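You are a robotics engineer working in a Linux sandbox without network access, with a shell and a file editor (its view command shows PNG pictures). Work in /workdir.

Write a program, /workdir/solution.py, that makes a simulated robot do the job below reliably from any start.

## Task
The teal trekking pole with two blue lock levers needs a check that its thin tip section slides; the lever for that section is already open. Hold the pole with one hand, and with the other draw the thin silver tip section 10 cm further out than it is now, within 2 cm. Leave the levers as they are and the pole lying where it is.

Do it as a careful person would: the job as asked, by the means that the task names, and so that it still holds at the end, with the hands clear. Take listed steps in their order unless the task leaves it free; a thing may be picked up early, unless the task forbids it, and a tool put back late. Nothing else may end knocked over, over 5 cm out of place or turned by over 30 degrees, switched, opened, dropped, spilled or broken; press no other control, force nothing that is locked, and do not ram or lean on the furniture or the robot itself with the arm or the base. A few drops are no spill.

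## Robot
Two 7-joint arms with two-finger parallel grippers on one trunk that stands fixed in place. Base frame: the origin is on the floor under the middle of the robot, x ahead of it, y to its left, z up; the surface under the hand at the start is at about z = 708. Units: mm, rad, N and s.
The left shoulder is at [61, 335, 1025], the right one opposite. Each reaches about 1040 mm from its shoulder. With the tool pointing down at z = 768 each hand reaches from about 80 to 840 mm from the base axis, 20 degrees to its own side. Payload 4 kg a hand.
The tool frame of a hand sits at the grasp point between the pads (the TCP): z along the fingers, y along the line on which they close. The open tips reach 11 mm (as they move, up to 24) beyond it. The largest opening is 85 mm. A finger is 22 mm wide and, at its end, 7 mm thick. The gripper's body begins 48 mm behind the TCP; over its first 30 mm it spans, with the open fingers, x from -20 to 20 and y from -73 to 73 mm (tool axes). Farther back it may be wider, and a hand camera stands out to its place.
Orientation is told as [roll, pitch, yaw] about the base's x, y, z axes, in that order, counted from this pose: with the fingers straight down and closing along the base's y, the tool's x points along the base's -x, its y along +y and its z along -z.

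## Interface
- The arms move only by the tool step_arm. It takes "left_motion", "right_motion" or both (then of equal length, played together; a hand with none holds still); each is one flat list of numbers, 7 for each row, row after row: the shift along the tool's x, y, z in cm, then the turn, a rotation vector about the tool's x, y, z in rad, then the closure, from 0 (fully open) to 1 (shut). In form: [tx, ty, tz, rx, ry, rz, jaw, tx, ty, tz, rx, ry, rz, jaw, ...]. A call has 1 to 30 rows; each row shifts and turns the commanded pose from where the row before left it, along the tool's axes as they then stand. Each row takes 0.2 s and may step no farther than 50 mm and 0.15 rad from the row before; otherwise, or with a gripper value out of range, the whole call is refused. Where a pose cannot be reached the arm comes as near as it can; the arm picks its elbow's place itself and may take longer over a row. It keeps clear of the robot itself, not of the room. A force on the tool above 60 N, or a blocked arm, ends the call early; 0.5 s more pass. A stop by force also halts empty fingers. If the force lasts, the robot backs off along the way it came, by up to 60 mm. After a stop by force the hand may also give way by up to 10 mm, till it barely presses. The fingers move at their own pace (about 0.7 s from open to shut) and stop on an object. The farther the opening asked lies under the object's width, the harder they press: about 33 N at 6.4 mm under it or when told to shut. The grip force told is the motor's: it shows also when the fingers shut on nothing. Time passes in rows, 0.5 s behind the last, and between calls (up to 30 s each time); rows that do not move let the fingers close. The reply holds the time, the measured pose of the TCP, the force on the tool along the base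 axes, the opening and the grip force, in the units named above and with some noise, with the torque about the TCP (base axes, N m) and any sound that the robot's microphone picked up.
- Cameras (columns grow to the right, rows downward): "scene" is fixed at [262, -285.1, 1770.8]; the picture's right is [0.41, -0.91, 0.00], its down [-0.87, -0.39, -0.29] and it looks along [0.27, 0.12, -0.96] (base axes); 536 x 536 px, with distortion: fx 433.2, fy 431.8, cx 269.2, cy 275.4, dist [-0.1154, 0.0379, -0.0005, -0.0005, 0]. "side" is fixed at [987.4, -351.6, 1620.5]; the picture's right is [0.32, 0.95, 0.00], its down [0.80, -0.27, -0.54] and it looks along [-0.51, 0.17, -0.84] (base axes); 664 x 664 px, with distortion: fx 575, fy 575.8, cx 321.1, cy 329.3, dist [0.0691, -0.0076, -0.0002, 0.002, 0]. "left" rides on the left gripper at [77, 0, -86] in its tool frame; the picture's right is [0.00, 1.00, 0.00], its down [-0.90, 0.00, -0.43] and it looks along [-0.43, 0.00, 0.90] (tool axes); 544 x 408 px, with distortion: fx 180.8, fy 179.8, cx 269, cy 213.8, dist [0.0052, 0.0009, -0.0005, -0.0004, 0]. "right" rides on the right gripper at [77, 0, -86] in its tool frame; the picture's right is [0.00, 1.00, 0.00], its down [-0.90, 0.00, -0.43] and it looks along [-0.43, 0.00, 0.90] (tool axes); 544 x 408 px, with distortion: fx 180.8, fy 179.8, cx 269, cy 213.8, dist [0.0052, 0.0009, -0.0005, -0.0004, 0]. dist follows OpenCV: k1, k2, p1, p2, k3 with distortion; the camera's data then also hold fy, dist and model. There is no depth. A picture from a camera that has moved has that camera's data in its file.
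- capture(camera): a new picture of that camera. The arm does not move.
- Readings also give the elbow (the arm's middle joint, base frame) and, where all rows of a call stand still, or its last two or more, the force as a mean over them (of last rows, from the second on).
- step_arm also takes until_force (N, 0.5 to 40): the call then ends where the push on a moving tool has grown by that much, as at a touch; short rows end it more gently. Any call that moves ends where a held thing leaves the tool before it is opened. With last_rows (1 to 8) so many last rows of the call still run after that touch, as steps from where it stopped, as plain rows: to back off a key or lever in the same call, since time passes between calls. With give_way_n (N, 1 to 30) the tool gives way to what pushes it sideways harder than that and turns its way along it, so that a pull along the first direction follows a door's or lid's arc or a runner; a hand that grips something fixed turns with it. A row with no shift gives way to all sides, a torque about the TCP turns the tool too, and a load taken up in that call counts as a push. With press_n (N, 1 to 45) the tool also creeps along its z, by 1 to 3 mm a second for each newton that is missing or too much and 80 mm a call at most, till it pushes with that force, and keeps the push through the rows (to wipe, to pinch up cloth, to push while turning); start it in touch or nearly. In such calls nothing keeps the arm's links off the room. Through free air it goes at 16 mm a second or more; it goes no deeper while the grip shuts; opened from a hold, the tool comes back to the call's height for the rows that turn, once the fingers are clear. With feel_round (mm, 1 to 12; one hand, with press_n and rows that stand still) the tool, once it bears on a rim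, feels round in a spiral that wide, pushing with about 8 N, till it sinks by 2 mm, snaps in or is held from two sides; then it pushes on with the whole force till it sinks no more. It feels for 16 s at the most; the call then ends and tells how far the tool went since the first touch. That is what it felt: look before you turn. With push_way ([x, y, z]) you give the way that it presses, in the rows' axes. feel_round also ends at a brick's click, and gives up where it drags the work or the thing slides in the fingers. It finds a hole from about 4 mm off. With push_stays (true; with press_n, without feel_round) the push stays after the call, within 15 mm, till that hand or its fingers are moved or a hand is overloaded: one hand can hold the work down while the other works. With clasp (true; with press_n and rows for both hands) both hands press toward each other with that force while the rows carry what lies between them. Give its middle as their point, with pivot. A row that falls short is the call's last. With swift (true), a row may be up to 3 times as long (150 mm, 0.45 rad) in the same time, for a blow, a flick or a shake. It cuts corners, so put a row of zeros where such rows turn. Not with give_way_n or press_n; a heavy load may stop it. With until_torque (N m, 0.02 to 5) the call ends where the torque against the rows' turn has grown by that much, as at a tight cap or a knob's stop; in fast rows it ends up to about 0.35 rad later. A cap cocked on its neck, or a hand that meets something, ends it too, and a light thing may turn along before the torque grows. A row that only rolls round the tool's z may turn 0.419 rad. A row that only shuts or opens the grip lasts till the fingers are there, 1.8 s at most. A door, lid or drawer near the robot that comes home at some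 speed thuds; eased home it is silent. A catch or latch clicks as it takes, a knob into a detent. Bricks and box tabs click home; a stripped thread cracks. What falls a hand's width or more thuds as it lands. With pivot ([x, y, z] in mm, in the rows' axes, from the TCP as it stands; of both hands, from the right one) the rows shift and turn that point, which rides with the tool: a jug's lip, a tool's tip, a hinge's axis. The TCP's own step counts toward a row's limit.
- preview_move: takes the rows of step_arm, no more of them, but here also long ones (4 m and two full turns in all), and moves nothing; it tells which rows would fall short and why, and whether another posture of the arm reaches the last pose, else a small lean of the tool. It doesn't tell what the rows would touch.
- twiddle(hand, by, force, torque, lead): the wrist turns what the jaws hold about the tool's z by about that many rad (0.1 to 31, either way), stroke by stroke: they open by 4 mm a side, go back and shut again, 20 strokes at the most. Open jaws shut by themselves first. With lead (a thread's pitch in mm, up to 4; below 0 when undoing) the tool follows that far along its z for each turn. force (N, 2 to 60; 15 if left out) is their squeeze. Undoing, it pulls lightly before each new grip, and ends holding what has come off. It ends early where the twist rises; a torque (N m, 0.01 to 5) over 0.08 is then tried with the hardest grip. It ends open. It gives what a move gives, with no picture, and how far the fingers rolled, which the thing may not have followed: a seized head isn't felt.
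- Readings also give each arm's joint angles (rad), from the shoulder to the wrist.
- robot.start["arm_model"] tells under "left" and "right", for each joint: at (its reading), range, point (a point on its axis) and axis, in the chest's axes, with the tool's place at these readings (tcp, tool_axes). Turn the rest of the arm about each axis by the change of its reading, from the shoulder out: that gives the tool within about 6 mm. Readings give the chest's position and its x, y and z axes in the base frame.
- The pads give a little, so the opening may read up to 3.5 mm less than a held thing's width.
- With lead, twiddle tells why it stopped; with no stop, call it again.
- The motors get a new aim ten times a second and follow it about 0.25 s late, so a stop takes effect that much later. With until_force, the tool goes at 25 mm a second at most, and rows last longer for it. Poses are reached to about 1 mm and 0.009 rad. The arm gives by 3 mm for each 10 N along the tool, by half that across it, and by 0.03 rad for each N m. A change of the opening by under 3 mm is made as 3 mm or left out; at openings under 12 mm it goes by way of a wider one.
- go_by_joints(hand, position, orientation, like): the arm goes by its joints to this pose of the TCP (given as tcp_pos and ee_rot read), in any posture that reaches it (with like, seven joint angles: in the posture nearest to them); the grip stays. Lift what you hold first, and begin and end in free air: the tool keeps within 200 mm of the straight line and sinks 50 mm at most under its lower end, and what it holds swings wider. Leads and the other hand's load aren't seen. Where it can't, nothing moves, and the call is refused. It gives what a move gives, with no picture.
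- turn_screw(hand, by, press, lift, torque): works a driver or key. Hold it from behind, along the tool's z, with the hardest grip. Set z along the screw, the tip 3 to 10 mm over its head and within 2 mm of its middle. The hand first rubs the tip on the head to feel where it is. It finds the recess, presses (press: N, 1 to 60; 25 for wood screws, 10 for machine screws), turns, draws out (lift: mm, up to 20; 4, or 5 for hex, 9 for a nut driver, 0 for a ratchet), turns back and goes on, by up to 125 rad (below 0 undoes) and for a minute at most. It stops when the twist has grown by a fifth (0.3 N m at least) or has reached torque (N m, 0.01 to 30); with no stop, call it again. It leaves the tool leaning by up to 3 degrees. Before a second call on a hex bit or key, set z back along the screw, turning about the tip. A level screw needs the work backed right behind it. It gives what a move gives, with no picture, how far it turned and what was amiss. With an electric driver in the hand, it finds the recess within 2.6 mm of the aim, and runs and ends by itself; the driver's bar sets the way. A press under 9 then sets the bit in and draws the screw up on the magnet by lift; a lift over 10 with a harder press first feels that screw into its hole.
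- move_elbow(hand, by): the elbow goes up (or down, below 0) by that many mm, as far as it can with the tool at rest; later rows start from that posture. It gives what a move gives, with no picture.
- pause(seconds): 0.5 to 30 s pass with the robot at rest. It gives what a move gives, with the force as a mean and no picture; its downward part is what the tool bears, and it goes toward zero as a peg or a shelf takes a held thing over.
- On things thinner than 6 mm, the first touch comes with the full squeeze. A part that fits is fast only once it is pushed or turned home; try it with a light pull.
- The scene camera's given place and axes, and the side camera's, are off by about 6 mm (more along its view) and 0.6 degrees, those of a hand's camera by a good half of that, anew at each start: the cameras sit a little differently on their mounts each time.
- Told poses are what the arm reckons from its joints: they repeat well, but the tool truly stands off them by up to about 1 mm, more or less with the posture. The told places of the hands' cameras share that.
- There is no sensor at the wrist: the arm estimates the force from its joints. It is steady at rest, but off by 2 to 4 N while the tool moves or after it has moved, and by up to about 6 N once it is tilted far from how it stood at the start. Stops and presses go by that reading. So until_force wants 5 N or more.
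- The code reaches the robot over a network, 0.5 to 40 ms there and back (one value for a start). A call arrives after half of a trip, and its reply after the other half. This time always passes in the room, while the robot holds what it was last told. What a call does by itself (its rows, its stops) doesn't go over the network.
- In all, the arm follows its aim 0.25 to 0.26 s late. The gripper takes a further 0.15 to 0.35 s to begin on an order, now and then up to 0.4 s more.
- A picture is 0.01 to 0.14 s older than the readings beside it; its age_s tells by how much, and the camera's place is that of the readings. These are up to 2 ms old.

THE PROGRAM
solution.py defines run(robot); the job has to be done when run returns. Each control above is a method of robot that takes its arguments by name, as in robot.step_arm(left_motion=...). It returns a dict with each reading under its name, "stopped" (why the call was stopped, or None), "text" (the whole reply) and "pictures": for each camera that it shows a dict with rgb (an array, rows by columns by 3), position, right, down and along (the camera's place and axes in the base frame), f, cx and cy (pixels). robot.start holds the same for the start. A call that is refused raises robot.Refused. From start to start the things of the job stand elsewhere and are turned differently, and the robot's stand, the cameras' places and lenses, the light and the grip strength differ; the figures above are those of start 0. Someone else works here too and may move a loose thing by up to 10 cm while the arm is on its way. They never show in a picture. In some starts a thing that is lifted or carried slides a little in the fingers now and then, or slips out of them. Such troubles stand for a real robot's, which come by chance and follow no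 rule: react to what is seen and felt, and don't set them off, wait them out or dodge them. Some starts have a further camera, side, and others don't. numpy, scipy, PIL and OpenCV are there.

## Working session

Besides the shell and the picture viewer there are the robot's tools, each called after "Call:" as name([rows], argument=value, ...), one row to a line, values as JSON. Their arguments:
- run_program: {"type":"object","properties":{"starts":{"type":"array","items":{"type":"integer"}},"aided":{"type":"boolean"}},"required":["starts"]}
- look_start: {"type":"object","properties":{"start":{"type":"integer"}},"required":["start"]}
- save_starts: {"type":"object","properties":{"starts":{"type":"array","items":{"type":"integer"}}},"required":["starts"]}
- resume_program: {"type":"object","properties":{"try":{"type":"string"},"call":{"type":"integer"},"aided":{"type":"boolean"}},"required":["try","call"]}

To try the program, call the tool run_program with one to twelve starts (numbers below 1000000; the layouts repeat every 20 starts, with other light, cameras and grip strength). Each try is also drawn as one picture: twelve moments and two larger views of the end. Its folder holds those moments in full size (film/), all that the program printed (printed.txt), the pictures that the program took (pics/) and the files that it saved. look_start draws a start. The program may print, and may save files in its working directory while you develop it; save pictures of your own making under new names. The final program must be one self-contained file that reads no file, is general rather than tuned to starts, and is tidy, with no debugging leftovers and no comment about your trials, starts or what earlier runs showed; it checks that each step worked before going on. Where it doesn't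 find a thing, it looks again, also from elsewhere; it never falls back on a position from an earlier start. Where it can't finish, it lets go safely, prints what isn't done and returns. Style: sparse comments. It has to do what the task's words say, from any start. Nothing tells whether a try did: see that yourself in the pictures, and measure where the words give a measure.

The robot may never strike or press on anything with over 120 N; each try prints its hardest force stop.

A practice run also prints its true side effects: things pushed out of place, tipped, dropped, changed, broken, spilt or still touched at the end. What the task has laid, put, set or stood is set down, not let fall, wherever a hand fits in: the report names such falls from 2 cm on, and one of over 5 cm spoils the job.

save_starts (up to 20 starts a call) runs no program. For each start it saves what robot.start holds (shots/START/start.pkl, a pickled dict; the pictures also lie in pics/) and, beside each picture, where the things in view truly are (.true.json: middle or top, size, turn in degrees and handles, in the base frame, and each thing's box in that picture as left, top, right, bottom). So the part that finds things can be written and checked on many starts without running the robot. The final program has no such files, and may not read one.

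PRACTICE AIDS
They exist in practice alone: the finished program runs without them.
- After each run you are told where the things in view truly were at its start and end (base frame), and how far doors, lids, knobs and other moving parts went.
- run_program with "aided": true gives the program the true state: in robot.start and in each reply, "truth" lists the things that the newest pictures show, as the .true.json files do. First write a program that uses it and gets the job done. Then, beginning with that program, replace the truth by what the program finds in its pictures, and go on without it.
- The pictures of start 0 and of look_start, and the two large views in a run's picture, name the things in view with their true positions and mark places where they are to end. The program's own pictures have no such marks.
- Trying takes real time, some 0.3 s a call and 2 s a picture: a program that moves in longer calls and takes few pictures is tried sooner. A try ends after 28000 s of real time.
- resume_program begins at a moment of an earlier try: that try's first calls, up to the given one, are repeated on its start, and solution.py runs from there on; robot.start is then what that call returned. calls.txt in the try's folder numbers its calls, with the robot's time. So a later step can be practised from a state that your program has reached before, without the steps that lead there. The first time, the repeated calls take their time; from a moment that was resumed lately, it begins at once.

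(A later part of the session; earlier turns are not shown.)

```bash
cd /workdir; cp dev/good.py solution.py; grep -nE "MODES|fault|open\(|pickle|truth" solution.py; tail -9 solution.py; md5sum solution.py dev/good.py
```

```text
180:    return max(sightings, key=lambda sighting: sighting[0], default=None)

def run(robot):
    job = Job(robot)
    try:
        job.do()
        print("Done: the tip section slides and is drawn out, and the hands are clear.")
    except (Unfinished, robot.Refused) as problem:
        job.let_go(HOVER + 40)
        print("Not done:", problem)
e961832fdf39fe71e799a10b2ca46588  solution.py
e961832fdf39fe71e799a10b2ca46588  dev/good.py
```

Call:
run_program(starts=[731900,48262,905123,377745,612006,250488,83129,999991,164734,520117,441258,70399])

```text
start 731900: the program ran to its end; ended at 42 s after 29 calls; force stops 0; side effects: none; picture: runs/011_start731900/film.png
truly, at the start (base frame, mm): number twelve trekking pole middle [550.0, -390.0, 728.0], turned 81.0 degrees; pole twelve lower section middle [583.0, -165.0, 721.0], slid to 100.0 (shut 0.0, open 330.0); pole twelve worn lower lever handle middle [612.0, -116.0, 741.0], turned to 110.0 degrees (shut 0.0, open 110.0); pole twelve middle section middle [563.0, -289.0, 722.0], slid to 0.0 (shut 0.0, open 340.0); pole twelve worn upper lever handle middle [593.0, -154.0, 735.0], turned to -0.0 degrees (shut 0.0, open 110.0); wrist strap middle [843.0, 71.0, 715.0]; tool drawer middle [612.0, 262.0, 593.0], slid to 0.0 (shut 0.0, open 300.0); wrist strap middle [864.0, -12.0, 716.0]; spares drawer middle [612.0, -275.0, 593.0], slid to 0.0 (shut 0.0, open 300.0); wrist strap middle [511.0, -605.0, 723.0]; wrist strap middle [876.0, -86.0, 716.0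]; wrist strap middle [837.0, -154.0, 715.0]
truly, at the end (base frame, mm): number twelve trekking pole middle [550.0, -390.0, 728.0], turned 81.0 degrees; pole twelve lower section middle [598.0, -68.0, 721.0], slid to 198.4 (shut 0.0, open 330.0); pole twelve worn lower lever handle middle [611.0, -116.0, 741.0], turned to 110.0 degrees (shut 0.0, open 110.0); pole twelve middle section middle [563.0, -289.0, 722.0], slid to 0.0 (shut 0.0, open 340.0); pole twelve worn upper lever handle middle [593.0, -154.0, 735.0], turned to -0.0 degrees (shut 0.0, open 110.0); spares drawer middle [612.0, -275.0, 593.0], slid to 0.0 (shut 0.0, open 300.0); wrist strap middle [837.0, -154.0, 715.0]; wrist strap middle [864.0, -12.0, 716.0]; wrist strap middle [843.0, 71.0, 715.0]; wrist strap middle [876.0, -86.0, 716.0]; wrist strap middle [513.0, -605.0, 723.0]; wrist strap middle [874.0, -245.0, 716.0]; wrist strap middle [936.0, -45.0, 730.0]; wrist strap middle [931.0, 32.0, 730.0]; wrist strap middle [911.0, -284.0, 726.0]; wrist strap middle [935.0, -199.0, 731.0]
truly, parts that move: pole twelve lower section slides from 0 (shut) to 330 (open) mm: 100 at the start, 100 to 198.4 on the way, 198.4 at the end; pole twelve worn lower lever handle turns from 0 (shut) to 110 (open) degrees: 110 at the start, 110 to 110 on the way, 110 at the end; pole twelve middle section slides from 0 (shut) to 340 (open) mm: 0 at the start, 0 to 0 on the way, 0 at the end; pole twelve worn upper lever handle turns from 0 (shut) to 110 (open) degrees: -0 at the start, -0 to -0 on the way, -0 at the end; tool drawer slides from 0 (shut) to 300 (open) mm: 0 at the start, 0 to 0 on the way, 0 at the end; spares drawer slides from 0 (shut) to 300 (open) mm: 0 at the start, 0 to 0 on the way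, 0 at the end
Tip section drawn by 98 mm by the hands' travel, 98 mm by the pictures
Done: the tip section slides and is drawn out, and the hands are clear.

start 48262: the program ran to its end; ended at 40 s after 29 calls; force stops 0; side effects: none; picture: runs/011_start48262/film.png
truly, at the start (base frame, mm): number twelve trekking pole middle [670.0, -101.0, 729.0], turned 73.0 degrees; pole twelve lower section middle [734.0, 118.0, 721.0], slid to 100.0 (shut 0.0, open 330.0); pole twelve worn lower lever handle middle [769.0, 163.0, 741.0], turned to 110.0 degrees (shut 0.0, open 110.0); pole twelve worn upper lever handle middle [745.0, 127.0, 735.0], turned to -0.0 degrees (shut 0.0, open 110.0); pole twelve middle section middle [697.0, -2.0, 722.0], slid to 0.0 (shut 0.0, open 340.0)
truly, at the end (base frame, mm): number twelve trekking pole middle [671.0, -101.0, 729.0], turned 73.0 degrees; pole twelve lower section middle [762.0, 212.0, 721.0], slid to 197.9 (shut 0.0, open 330.0); pole twelve worn lower lever handle middle [769.0, 163.0, 741.0], turned to 110.0 degrees (shut 0.0, open 110.0); pole twelve middle section middle [698.0, -2.0, 722.0], slid to 0.0 (shut 0.0, open 340.0); pole twelve worn upper lever handle middle [745.0, 127.0, 735.0], turned to -0.0 degrees (shut 0.0, open 110.0); wrist strap middle [893.0, -29.0, 715.0]; wrist strap middle [914.0, -112.0, 716.0]; tool drawer middle [662.0, 162.0, 593.0], slid to 0.0 (shut 0.0, open 300.0); wrist strap middle [926.0, -186.0, 716.0]; wrist strap middle [605.0, -308.0, 724.0]; wrist strap middle [981.0, -68.0, 730.0]; wrist strap middle [887.0, -255.0, 715.0]; wrist strap middle [986.0, -145.0, 730.0]; wrist strap middle [924.0, -345.0, 716.0]; wrist strap middle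 [984.0, -299.0, 731.0]; wrist strap middle [1050.0, -222.0, 729.0]
truly, parts that move: pole twelve lower section slides from 0 (shut) to 330 (open) mm: 100 at the start, 100 to 197.9 on the way, 197.9 at the end; pole twelve worn lower lever handle turns from 0 (shut) to 110 (open) degrees: 110 at the start, 110 to 110 on the way, 110 at the end; pole twelve worn upper lever handle turns from 0 (shut) to 110 (open) degrees: -0 at the start, -0 to -0 on the way, -0 at the end; pole twelve middle section slides from 0 (shut) to 340 (open) mm: 0 at the start, 0 to 0 on the way, 0 at the end; tool drawer slides from 0 (shut) to 300 (open) mm: 0 at the start, 0 to 0 on the way, 0 at the end; spares drawer slides from 0 (shut) to 300 (open) mm: 0 at the start, 0 to 0 on the way, 0 at the end
Tip section drawn by 98 mm by the hands' travel, 97 mm by the pictures
Done: the tip section slides and is drawn out, and the hands are clear.

start 905123: the program ran to its end; ended at 42 s after 30 calls; force stops 0; side effects: none; picture: runs/011_start905123/film.png
truly, at the start (base frame, mm): number twelve trekking pole middle [690.0, 59.0, 729.0], turned -82.0 degrees; pole twelve lower section middle [724.0, -167.0, 721.0], slid to 100.0 (shut 0.0, open 330.0); pole twelve worn lower lever handle middle [710.0, -222.0, 741.0], turned to 110.0 degrees (shut 0.0, open 110.0); pole twelve worn upper lever handle middle [717.0, -180.0, 735.0], turned to -0.0 degrees (shut 0.0, open 110.0)
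truly, at the end (base frame, mm): number twelve trekking pole middle [690.0, 58.0, 729.0], turned -82.0 degrees; pole twelve lower section middle [738.0, -266.0, 721.0], slid to 200.1 (shut 0.0, open 330.0); pole twelve worn lower lever handle middle [712.0, -222.0, 741.0], turned to 110.0 degrees (shut 0.0, open 110.0); pole twelve middle section middle [707.0, -43.0, 722.0], slid to 0.0 (shut 0.0, open 340.0); pole twelve worn upper lever handle middle [718.0, -180.0, 735.0], turned to -0.0 degrees (shut 0.0, open 110.0); wrist strap middle [937.0, -205.0, 715.0]; spares drawer middle [712.0, -325.0, 593.0], slid to 0.0 (shut 0.0, open 300.0); wrist strap middle [974.0, -296.0, 716.0]; wrist strap middle [943.0, 21.0, 715.0]; wrist strap middle [964.0, -62.0, 716.0]; wrist strap middle [1011.0, -334.0, 726.0]; wrist strap middle [663.0, 274.0, 724.0]; wrist strap middle [976.0, -136.0, 716.0]; wrist strap middle [1034.0, -249.0, 731.0]; tool drawer middle [712.0, 212.0, 593.0], slid to 0.0 (shut 0.0, open 300.0); wrist strap middle [1031.0, -18.0, 730.0]
truly, parts that move: pole twelve lower section slides from 0 (shut) to 330 (open) mm: 100 at the start, 100 to 200.1 on the way, 200.1 at the end; pole twelve worn lower lever handle turns from 0 (shut) to 110 (open) degrees: 110 at the start, 110 to 110 on the way, 110 at the end; pole twelve worn upper lever handle turns from 0 (shut) to 110 (open) degrees: -0 at the start, -0 to -0 on the way, -0 at the end; pole twelve middle section slides from 0 (shut) to 340 (open) mm: 0 at the start, 0 to 0 on the way, 0 at the end; spares drawer slides from 0 (shut) to 300 (open) mm: 0 at the start, 0 to 0 on the way, 0 at the end; tool drawer slides from 0 (shut) to 300 (open) mm: 0 at the start, 0 to 0 on the way, 0 at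 the end
Tip section drawn by 100 mm by the hands' travel, 100 mm by the pictures
Done: the tip section slides and is drawn out, and the hands are clear.

start 377745: the program ran to its end; ended at 38 s after 28 calls; force stops 0; side effects: none; picture: runs/011_start377745/film.png
truly, at the start (base frame, mm): number twelve trekking pole middle [766.0, -267.0, 728.0], turned 99.0 degrees; pole twelve lower section middle [727.0, -43.0, 721.0], slid to 100.0 (shut 0.0, open 330.0); pole twelve worn lower lever handle middle [739.0, 13.0, 741.0], turned to 110.0 degrees (shut 0.0, open 110.0)
truly, at the end (base frame, mm): number twelve trekking pole middle [766.0, -266.0, 728.0], turned 99.0 degrees; pole twelve lower section middle [711.0, 55.0, 721.0], slid to 198.2 (shut 0.0, open 330.0); pole twelve middle section middle [746.0, -165.0, 722.0], slid to 0.0 (shut 0.0, open 340.0); pole twelve worn lower lever handle middle [738.0, 14.0, 741.0], turned to 110.0 degrees (shut 0.0, open 110.0); pole twelve worn upper lever handle middle [733.0, -28.0, 735.0], turned to -0.0 degrees (shut 0.0, open 110.0); wrist strap middle [899.0, -61.0, 715.0]; wrist strap middle [973.0, -105.0, 716.0]; tool drawer middle [601.0, -88.0, 593.0], slid to 0.0 (shut 0.0, open 300.0); wrist strap middle [989.0, -25.0, 730.0]; wrist strap middle [1034.0, -148.0, 716.0]; wrist strap middle [797.0, -482.0, 722.0]; wrist strap middle [1054.0, -224.0, 715.0]; wrist strap middle [1047.0, -77.0, 730.0]; number one trekking pole middle [1103.0, 148.0, 732.0], turned 47.0 degrees; number two trekking pole middle [1133.0, 122.0, 732.0], turned 47.0 degrees; wrist strap middle [1155.0, -187.0, 731.0]
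truly, parts that move: pole twelve lower section slides from 0 (shut) to 330 (open) mm: 100 at the start, 100 to 198.2 on the way, 198.2 at the end; pole twelve worn lower lever handle turns from 0 (shut) to 110 (open) degrees: 110 at the start, 110 to 110 on the way, 110 at the end; pole twelve middle section slides from 0 (shut) to 340 (open) mm: 0 at the start, 0 to 0 on the way, 0 at the end; pole twelve worn upper lever handle turns from 0 (shut) to 110 (open) degrees: -0 at the start, -0 to -0 on the way, -0 at the end; tool drawer slides from 0 (shut) to 300 (open) mm: 0 at the start, 0 to 0 on the way, 0 at the end; spares drawer slides from 0 (shut) to 300 (open) mm: 0 at the start, 0 to 0 on the way, 0 at the end
Tip section drawn by 98 mm by the hands' travel, 99 mm by the pictures
Done: the tip section slides and is drawn out, and the hands are clear.

start 612006: the program ran to its end; ended at 41 s after 30 calls; force stops 0; side effects: none; picture: runs/011_start612006/film.png
truly, at the start (base frame, mm): number twelve trekking pole middle [617.0, -101.0, 729.0], turned 79.0 degrees; pole twelve lower section middle [659.0, 122.0, 721.0], slid to 100.0 (shut 0.0, open 330.0); wrist strap middle [571.0, -314.0, 724.0]; pole twelve worn lower lever handle middle [689.0, 171.0, 741.0], turned to 110.0 degrees (shut 0.0, open 110.0); pole twelve worn upper lever handle middle [669.0, 133.0, 735.0], turned to -0.0 degrees (shut 0.0, open 110.0)
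truly, at the end (base frame, mm): number twelve trekking pole middle [615.0, -101.0, 729.0], turned 78.0 degrees; pole twelve lower section middle [677.0, 221.0, 721.0], slid to 200.0 (shut 0.0, open 330.0); pole twelve middle section middle [632.0, 0.0, 722.0], slid to 0.0 (shut 0.0, open 340.0); pole twelve worn lower lever handle middle [688.0, 171.0, 741.0], turned to 110.0 degrees (shut 0.0, open 110.0); pole twelve worn upper lever handle middle [668.0, 133.0, 735.0], turned to -0.0 degrees (shut 0.0, open 110.0); wrist strap middle [843.0, 21.0, 715.0]; wrist strap middle [864.0, -62.0, 716.0]; tool drawer middle [612.0, 212.0, 593.0], slid to 0.0 (shut 0.0, open 300.0); wrist strap middle [876.0, -136.0, 716.0]; wrist strap middle [837.0, -205.0, 715.0]; wrist strap middle [568.0, -313.0, 724.0]; wrist strap middle [931.0, -18.0, 730.0]; wrist strap middle [936.0, -95.0, 730.0]; wrist strap middle [874.0, -295.0, 716.0]; wrist strap middle [934.0, -249.0, 731.0]; spares drawer middle [612.0, -325.0, 593.0], slid to 0.0 (shut 0.0, open 300.0)
truly, parts that move: pole twelve lower section slides from 0 (shut) to 330 (open) mm: 100 at the start, 100 to 200 on the way, 200 at the end; pole twelve worn lower lever handle turns from 0 (shut) to 110 (open) degrees: 110 at the start, 110 to 110 on the way, 110 at the end; pole twelve worn upper lever handle turns from 0 (shut) to 110 (open) degrees: -0 at the start, -0 to -0 on the way, -0 at the end; pole twelve middle section slides from 0 (shut) to 340 (open) mm: 0 at the start, 0 to 0 on the way, 0 at the end; tool drawer slides from 0 (shut) to 300 (open) mm: 0 at the start, 0 to 0 on the way, 0 at the end; spares drawer slides from 0 (shut) to 300 (open) mm: 0 at the start, 0 to 0 on the way, 0 at the end
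Tip section drawn by 100 mm by the hands' travel, 100 mm by the pictures
Done: the tip section slides and is drawn out, and the hands are clear.

start 250488: the program ran to its end; ended at 38 s after 28 calls; force stops 0; side effects: none; picture: runs/011_start250488/film.png
truly, at the start (base frame, mm): number twelve trekking pole middle [794.0, 195.0, 729.0], turned -132.0 degrees; pole twelve lower section middle [644.0, 24.0, 721.0], slid to 100.0 (shut 0.0, open 330.0); pole twelve worn lower lever handle middle [593.0, -2.0, 741.0], turned to 110.0 degrees (shut 0.0, open 110.0); pole twelve worn upper lever handle middle [630.0, 20.0, 735.0], turned to -0.0 degrees (shut 0.0, open 110.0)
truly, at the end (base frame, mm): number twelve trekking pole middle [794.0, 195.0, 729.0], turned -132.0 degrees; pole twelve lower section middle [579.0, -50.0, 721.0], slid to 198.5 (shut 0.0, open 330.0); pole twelve middle section middle [728.0, 117.0, 722.0], slid to 0.0 (shut 0.0, open 340.0); pole twelve worn lower lever handle middle [594.0, -3.0, 741.0], turned to 110.0 degrees (shut 0.0, open 110.0); pole twelve worn upper lever handle middle [630.0, 20.0, 735.0], turned to -0.0 degrees (shut 0.0, open 110.0); spares drawer middle [804.0, 80.0, 593.0], slid to 0.0 (shut 0.0, open 300.0); wrist strap middle [942.0, 354.0, 724.0]; wrist strap middle [1048.0, 7.0, 715.0]; wrist strap middle [1010.0, -84.0, 716.0]; wrist strap middle [1009.0, -138.0, 726.0]; wrist strap middle [1124.0, 27.0, 716.0]; wrist strap middle [1086.0, -94.0, 731.0]
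truly, parts that move: pole twelve lower section slides from 0 (shut) to 330 (open) mm: 100 at the start, 100 to 198.5 on the way, 198.5 at the end; pole twelve worn lower lever handle turns from 0 (shut) to 110 (open) degrees: 110 at the start, 110 to 110 on the way, 110 at the end; pole twelve worn upper lever handle turns from 0 (shut) to 110 (open) degrees: -0 at the start, -0 to -0 on the way, -0 at the end; pole twelve middle section slides from 0 (shut) to 340 (open) mm: 0 at the start, 0 to 0 on the way, 0 at the end; spares drawer slides from 0 (shut) to 300 (open) mm: 0 at the start, 0 to 0 on the way, 0 at the end
Tip section drawn by 99 mm by the hands' travel, 99 mm by the pictures
Done: the tip section slides and is drawn out, and the hands are clear.

start 83129: the program ran to its end; ended at 42 s after 30 calls; force stops 0; side effects: none; picture: runs/011_start83129/film.png
truly, at the start (base frame, mm): number twelve trekking pole middle [538.0, -49.0, 729.0], turned 103.0 degrees; pole twelve lower section middle [483.0, 172.0, 721.0], slid to 100.0 (shut 0.0, open 330.0); pole twelve middle section middle [512.0, 51.0, 722.0], slid to 0.0 (shut 0.0, open 340.0); pole twelve worn upper lever handle middle [489.0, 186.0, 735.0], turned to -0.0 degrees (shut 0.0, open 110.0); pole twelve worn lower lever handle middle [491.0, 229.0, 741.0], turned to 110.0 degrees (shut 0.0, open 110.0)
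truly, at the end (base frame, mm): number twelve trekking pole middle [538.0, -48.0, 729.0], turned 103.0 degrees; pole twelve lower section middle [460.0, 271.0, 721.0], slid to 201.1 (shut 0.0, open 330.0); pole twelve middle section middle [512.0, 51.0, 722.0], slid to 0.0 (shut 0.0, open 340.0); pole twelve worn lower lever handle middle [491.0, 229.0, 741.0], turned to 110.0 degrees (shut 0.0, open 110.0); pole twelve worn upper lever handle middle [488.0, 186.0, 735.0], turned to -0.0 degrees (shut 0.0, open 110.0); tool drawer middle [612.0, 262.0, 593.0], slid to 0.0 (shut 0.0, open 300.0); wrist strap middle [584.0, -261.0, 724.0]; wrist strap middle [843.0, 71.0, 715.0]; wrist strap middle [864.0, -12.0, 716.0]; wrist strap middle [837.0, -154.0, 715.0]; wrist strap middle [876.0, -86.0, 716.0]; spares drawer middle [612.0, -275.0, 593.0], slid to 0.0 (shut 0.0, open 300.0); wrist strap middle [931.0, 32.0, 730.0]
truly, parts that move: pole twelve lower section slides from 0 (shut) to 330 (open) mm: 100 at the start, 100 to 201.1 on the way, 201.1 at the end; pole twelve middle section slides from 0 (shut) to 340 (open) mm: 0 at the start, 0 to 0 on the way, 0 at the end; pole twelve worn upper lever handle turns from 0 (shut) to 110 (open) degrees: -0 at the start, -0 to -0 on the way, -0 at the end; pole twelve worn lower lever handle turns from 0 (shut) to 110 (open) degrees: 110 at the start, 110 to 110 on the way, 110 at the end; tool drawer slides from 0 (shut) to 300 (open) mm: 0 at the start, 0 to 0 on the way, 0 at the end; spares drawer slides from 0 (shut) to 300 (open) mm: 0 at the start, 0 to 0 on the way, 0 at the end
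Tip section drawn by 100 mm by the hands' travel, 101 mm by the pictures
Done: the tip section slides and is drawn out, and the hands are clear.

start 999991: the program ran to its end; ended at 39 s after 29 calls; force stops 0; side effects: none; picture: runs/011_start999991/film.png
truly, at the start (base frame, mm): number twelve trekking pole middle [699.0, 225.0, 729.0], turned -124.0 degrees; pole twelve lower section middle [573.0, 36.0, 721.0], slid to 100.0 (shut 0.0, open 330.0); pole twelve worn upper lever handle middle [559.0, 30.0, 735.0], turned to -0.0 degrees (shut 0.0, open 110.0); pole twelve worn lower lever handle middle [525.0, 3.0, 741.0], turned to 110.0 degrees (shut 0.0, open 110.0); pole twelve middle section middle [643.0, 139.0, 722.0], slid to 0.0 (shut 0.0, open 340.0); spares drawer middle [663.0, 151.0, 593.0], slid to 0.0 (shut 0.0, open 300.0)
truly, at the end (base frame, mm): number twelve trekking pole middle [699.0, 225.0, 729.0], turned -124.0 degrees; pole twelve lower section middle [516.0, -48.0, 721.0], slid to 201.1 (shut 0.0, open 330.0); pole twelve middle section middle [644.0, 139.0, 722.0], slid to 0.0 (shut 0.0, open 340.0); pole twelve worn lower lever handle middle [526.0, 3.0, 741.0], turned to 110.0 degrees (shut 0.0, open 110.0); pole twelve worn upper lever handle middle [559.0, 30.0, 735.0], turned to -0.0 degrees (shut 0.0, open 110.0); wrist strap middle [907.0, 77.0, 715.0]; wrist strap middle [869.0, -14.0, 716.0]; wrist strap middle [825.0, 402.0, 724.0]; wrist strap middle [868.0, -67.0, 726.0]; wrist strap middle [983.0, 98.0, 716.0]; wrist strap middle [944.0, -24.0, 731.0]; wrist strap middle [1026.0, 159.0, 716.0]; wrist strap middle [1054.0, 84.0, 730.0]; wrist strap middle [1046.0, -15.0, 729.0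]
truly, parts that move: pole twelve lower section slides from 0 (shut) to 330 (open) mm: 100 at the start, 100 to 201.1 on the way, 201.1 at the end; pole twelve worn upper lever handle turns from 0 (shut) to 110 (open) degrees: -0 at the start, -0 to -0 on the way, -0 at the end; pole twelve worn lower lever handle turns from 0 (shut) to 110 (open) degrees: 110 at the start, 110 to 110 on the way, 110 at the end; pole twelve middle section slides from 0 (shut) to 340 (open) mm: 0 at the start, 0 to 0 on the way, 0 at the end; spares drawer slides from 0 (shut) to 300 (open) mm: 0 at the start, 0 to 0 on the way, 0 at the end
Tip section drawn by 101 mm by the hands' travel, 100 mm by the pictures
Done: the tip section slides and is drawn out, and the hands are clear.

start 164734: the program ran to its end; ended at 42 s after 29 calls; force stops 0; side effects: none; picture: runs/011_start164734/film.png
truly, at the start (base frame, mm): number twelve trekking pole middle [551.0, 16.0, 729.0], turned -94.0 degrees; pole twelve lower section middle [540.0, -212.0, 721.0], slid to 100.0 (shut 0.0, open 330.0); pole twelve middle section middle [547.0, -87.0, 722.0], slid to 0.0 (shut 0.0, open 340.0); pole twelve worn upper lever handle middle [531.0, -224.0, 735.0], turned to -0.0 degrees (shut 0.0, open 110.0); pole twelve worn lower lever handle middle [516.0, -264.0, 741.0], turned to 110.0 degrees (shut 0.0, open 110.0); wrist strap middle [567.0, 232.0, 724.0]
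truly, at the end (base frame, mm): number twelve trekking pole middle [550.0, 16.0, 729.0], turned -94.0 degrees; pole twelve lower section middle [531.0, -310.0, 721.0], slid to 198.9 (shut 0.0, open 330.0); pole twelve middle section middle [546.0, -87.0, 722.0], slid to 0.0 (shut 0.0, open 340.0); pole twelve worn lower lever handle middle [513.0, -263.0, 741.0], turned to 110.0 degrees (shut 0.0, open 110.0); pole twelve worn upper lever handle middle [528.0, -223.0, 735.0], turned to -0.0 degrees (shut 0.0, open 110.0); spares drawer middle [612.0, -325.0, 593.0], slid to 0.0 (shut 0.0, open 300.0); wrist strap middle [568.0, 232.0, 724.0]; wrist strap middle [843.0, 21.0, 715.0]; wrist strap middle [864.0, -62.0, 716.0]; wrist strap middle [837.0, -205.0, 715.0]; wrist strap middle [876.0, -136.0, 716.0]; wrist strap middle [874.0, -295.0, 716.0]; tool drawer middle [612.0, 212.0, 593.0], slid to 0.0 (shut 0.0, open 300.0); wrist strap middle [911.0, -334.0, 726.0]; wrist strap middle [931.0, -18.0, 730.0]; wrist strap middle [936.0, -95.0, 730.0]
truly, parts that move: pole twelve lower section slides from 0 (shut) to 330 (open) mm: 100 at the start, 100 to 198.9 on the way, 198.9 at the end; pole twelve middle section slides from 0 (shut) to 340 (open) mm: 0 at the start, 0 to 0 on the way, 0 at the end; pole twelve worn upper lever handle turns from 0 (shut) to 110 (open) degrees: -0 at the start, -0 to -0 on the way, -0 at the end; pole twelve worn lower lever handle turns from 0 (shut) to 110 (open) degrees: 110 at the start, 110 to 110 on the way, 110 at the end; spares drawer slides from 0 (shut) to 300 (open) mm: 0 at the start, 0 to 0 on the way, 0 at the end; tool drawer slides from 0 (shut) to 300 (open) mm: 0 at the start, 0 to 0 on the way, 0 at the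 end
Tip section drawn by 99 mm by the hands' travel, 100 mm by the pictures
Done: the tip section slides and is drawn out, and the hands are clear.

start 520117: the program ran to its end; ended at 41 s after 30 calls; force stops 0; side effects: none; picture: runs/011_start520117/film.png
truly, at the start (base frame, mm): number twelve trekking pole middle [552.0, -349.0, 729.0], turned 94.0 degrees; pole twelve lower section middle [531.0, -123.0, 721.0], slid to 100.0 (shut 0.0, open 330.0); pole twelve middle section middle [541.0, -247.0, 722.0], slid to 0.0 (shut 0.0, open 340.0); pole twelve worn upper lever handle middle [538.0, -110.0, 735.0], turned to -0.0 degrees (shut 0.0, open 110.0); wrist strap middle [566.0, -566.0, 724.0]; pole twelve worn lower lever handle middle [547.0, -68.0, 741.0], turned to 110.0 degrees (shut 0.0, open 110.0); spares drawer middle [612.0, -375.0, 593.0], slid to 0.0 (shut 0.0, open 300.0); wrist strap middle [837.0, -255.0, 715.0]; tool drawer middle [612.0, 162.0, 593.0], slid to 0.0 (shut 0.0, open 300.0); wrist strap middle [874.0, -345.0, 716.0]
truly, at the end (base frame, mm): number twelve trekking pole middle [552.0, -349.0, 729.0], turned 95.0 degrees; pole twelve lower section middle [522.0, -22.0, 721.0], slid to 201.2 (shut 0.0, open 330.0); pole twelve middle section middle [541.0, -247.0, 722.0], slid to 0.0 (shut 0.0, open 340.0); pole twelve worn lower lever handle middle [546.0, -68.0, 741.0], turned to 110.0 degrees (shut 0.0, open 110.0); pole twelve worn upper lever handle middle [537.0, -110.0, 735.0], turned to -0.0 degrees (shut 0.0, open 110.0); spares drawer middle [612.0, -375.0, 593.0], slid to 0.0 (shut 0.0, open 300.0); wrist strap middle [567.0, -566.0, 724.0]; wrist strap middle [837.0,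 -255.0, 715.0]; tool drawer middle [612.0, 162.0, 593.0], slid to 0.0 (shut 0.0, open 300.0); wrist strap middle [843.0, -29.0, 715.0]; wrist strap middle [874.0, -345.0, 716.0]; wrist strap middle [876.0, -186.0, 716.0]; wrist strap middle [864.0, -112.0, 716.0]; wrist strap middle [911.0, -384.0, 726.0]; wrist strap middle [934.0, -299.0, 731.0]; wrist strap middle [936.0, -145.0, 730.0]
truly, parts that move: pole twelve lower section slides from 0 (shut) to 330 (open) mm: 100 at the start, 100 to 201.2 on the way, 201.2 at the end; pole twelve middle section slides from 0 (shut) to 340 (open) mm: 0 at the start, 0 to 0 on the way, 0 at the end; pole twelve worn upper lever handle turns from 0 (shut) to 110 (open) degrees: -0 at the start, -0 to -0 on the way, -0 at the end; pole twelve worn lower lever handle turns from 0 (shut) to 110 (open) degrees: 110 at the start, 110 to 110 on the way, 110 at the end; spares drawer slides from 0 (shut) to 300 (open) mm: 0 at the start, 0 to 0 on the way, 0 at the end; tool drawer slides from 0 (shut) to 300 (open) mm: 0 at the start, 0 to 0 on the way, 0 at the end
Tip section drawn by 101 mm by the hands' travel, 101 mm by the pictures
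Done: the tip section slides and is drawn out, and the hands are clear.

start 441258: the program ran to its end; ended at 35 s after 29 calls; force stops 0; side effects: none; picture: runs/011_start441258/film.png
truly, at the start (base frame, mm): number twelve trekking pole middle [318.0, -665.0, 729.0], turned 60.0 degrees; pole twelve lower section middle [431.0, -467.0, 721.0], slid to 100.0 (shut 0.0, open 330.0); wrist strap middle [205.0, -851.0, 724.0]; pole twelve middle section middle [368.0, -575.0, 722.0], slid to 0.0 (shut 0.0, open 340.0); wrist strap middle [480.0, -898.0, 716.0]; wrist strap middle [479.0, -951.0, 726.0]; wrist strap middle [518.0, -807.0, 715.0]; spares drawer middle [274.0, -733.0, 593.0], slid to 0.0 (shut 0.0, open 300.0)
truly, at the end (base frame, mm): number twelve trekking pole middle [319.0, -665.0, 729.0], turned 60.0 degrees; pole twelve lower section middle [482.0, -381.0, 721.0], slid to 200.5 (shut 0.0, open 330.0); pole twelve middle section middle [369.0, -575.0, 722.0], slid to 0.0 (shut 0.0, open 340.0); pole twelve worn lower lever handle middle [476.0, -432.0, 741.0], turned to 110.0 degrees (shut 0.0, open 110.0); pole twelve worn upper lever handle middle [445.0, -461.0, 735.0], turned to -0.0 degrees (shut 0.0, open 110.0); wrist strap middle [518.0, -807.0, 715.0]; spares drawer middle [274.0, -733.0, 593.0], slid to 0.0 (shut 0.0, open 300.0); tool drawer middle [654.0, -353.0, 593.0], slid to 0.0 (shut 0.0, open 300.0); wrist strap middle [206.0, -851.0, 724.0]; wrist strap middle [594.0, -786.0, 716.0]; wrist strap middle [638.0, -725.0, 716.0]; wrist strap middle [480.0, -898.0, 716.0]; wrist strap middle [681.0, -652.0, 715.0]; wrist strap middle [556.0, -908.0, 731.0]; wrist strap middle [665.0, -800.0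, 730.0]; wrist strap middle [479.0, -951.0, 726.0]
truly, parts that move: pole twelve lower section slides from 0 (shut) to 330 (open) mm: 100 at the start, 100 to 200.5 on the way, 200.5 at the end; pole twelve middle section slides from 0 (shut) to 340 (open) mm: 0 at the start, 0 to 0 on the way, 0 at the end; spares drawer slides from 0 (shut) to 300 (open) mm: 0 at the start, 0 to 0 on the way, 0 at the end; pole twelve worn lower lever handle turns from 0 (shut) to 110 (open) degrees: 110 at the start, 110 to 110 on the way, 110 at the end; pole twelve worn upper lever handle turns from 0 (shut) to 110 (open) degrees: -0 at the start, -0 to -0 on the way, -0 at the end; tool drawer slides from 0 (shut) to 300 (open) mm: 0 at the start, 0 to 0 on the way, 0 at the end
Tip section drawn by 101 mm by the hands' travel, 101 mm by the pictures
Done: the tip section slides and is drawn out, and the hands are clear.

start 70399: the program ran to its end; ended at 42 s after 30 calls; force stops 0; side effects: none; picture: runs/011_start70399/film.png
truly, at the start (base frame, mm): number twelve trekking pole middle [546.0, -182.0, 729.0], turned 83.0 degrees; pole twelve lower section middle [571.0, 44.0, 721.0], slid to 100.0 (shut 0.0, open 330.0); pole twelve middle section middle [556.0, -79.0, 722.0], slid to 0.0 (shut 0.0, open 340.0); pole twelve worn upper lever handle middle [581.0, 56.0, 735.0], turned to -0.0 degrees (shut 0.0, open 110.0); pole twelve worn lower lever handle middle [598.0, 95.0, 741.0], turned to 110.0 degrees (shut 0.0, open 110.0); wrist strap middle [517.0, -397.0, 724.0]; wrist strap middle [837.0, -155.0, 715.0]; spares drawer middle [612.0, -275.0, 593.0], slid to 0.0 (shut 0.0, open 300.0); tool drawer middle [612.0, 262.0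, 593.0], slid to 0.0 (shut 0.0, open 300.0); wrist strap middle [876.0, -86.0, 716.0]; wrist strap middle [864.0, -12.0, 716.0]; wrist strap middle [874.0, -245.0, 716.0]; wrist strap middle [843.0, 71.0, 715.0]
truly, at the end (base frame, mm): number twelve trekking pole middle [545.0, -182.0, 729.0], turned 83.0 degrees; pole twelve lower section middle [583.0, 144.0, 721.0], slid to 200.3 (shut 0.0, open 330.0); pole twelve middle section middle [555.0, -79.0, 722.0], slid to 0.0 (shut 0.0, open 340.0); pole twelve worn lower lever handle middle [598.0, 95.0, 741.0], turned to 110.0 degrees (shut 0.0, open 110.0); pole twelve worn upper lever handle middle [580.0, 56.0, 735.0], turned to -0.0 degrees (shut 0.0, open 110.0); wrist strap middle [843.0, 71.0, 715.0]; wrist strap middle [837.0, -155.0, 715.0]; spares drawer middle [612.0, -275.0, 593.0], slid to 0.0 (shut 0.0, open 300.0); wrist strap middle [515.0, -397.0, 724.0]; wrist strap middle [864.0, -12.0, 716.0]; wrist strap middle [876.0, -86.0, 716.0]; wrist strap middle [874.0, -245.0, 716.0]; wrist strap middle [931.0, 32.0, 730.0]; wrist strap middle [936.0, -45.0, 730.0]; wrist strap middle [934.0, -199.0, 731.0]; wrist strap middle [911.0, -284.0, 726.0]
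truly, parts that move: pole twelve lower section slides from 0 (shut) to 330 (open) mm: 100 at the start, 100 to 200.3 on the way, 200.3 at the end; pole twelve middle section slides from 0 (shut) to 340 (open) mm: 0 at the start, 0 to 0 on the way, 0 at the end; pole twelve worn upper lever handle turns from 0 (shut) to 110 (open) degrees: -0 at the start, -0 to -0 on the way, -0 at the end; pole twelve worn lower lever handle turns from 0 (shut) to 110 (open) degrees: 110 at the start, 110 to 110 on the way, 110 at the end; spares drawer slides from 0 (shut) to 300 (open) mm: 0 at the start, 0 to 0 on the way, 0 at the end; tool drawer slides from 0 (shut) to 300 (open) mm: 0 at the start, 0 to 0 on the way, 0 at the end
Tip section drawn by 101 mm by the hands' travel, 100 mm by the pictures
Done: the tip section slides and is drawn out, and the hands are clear.
```

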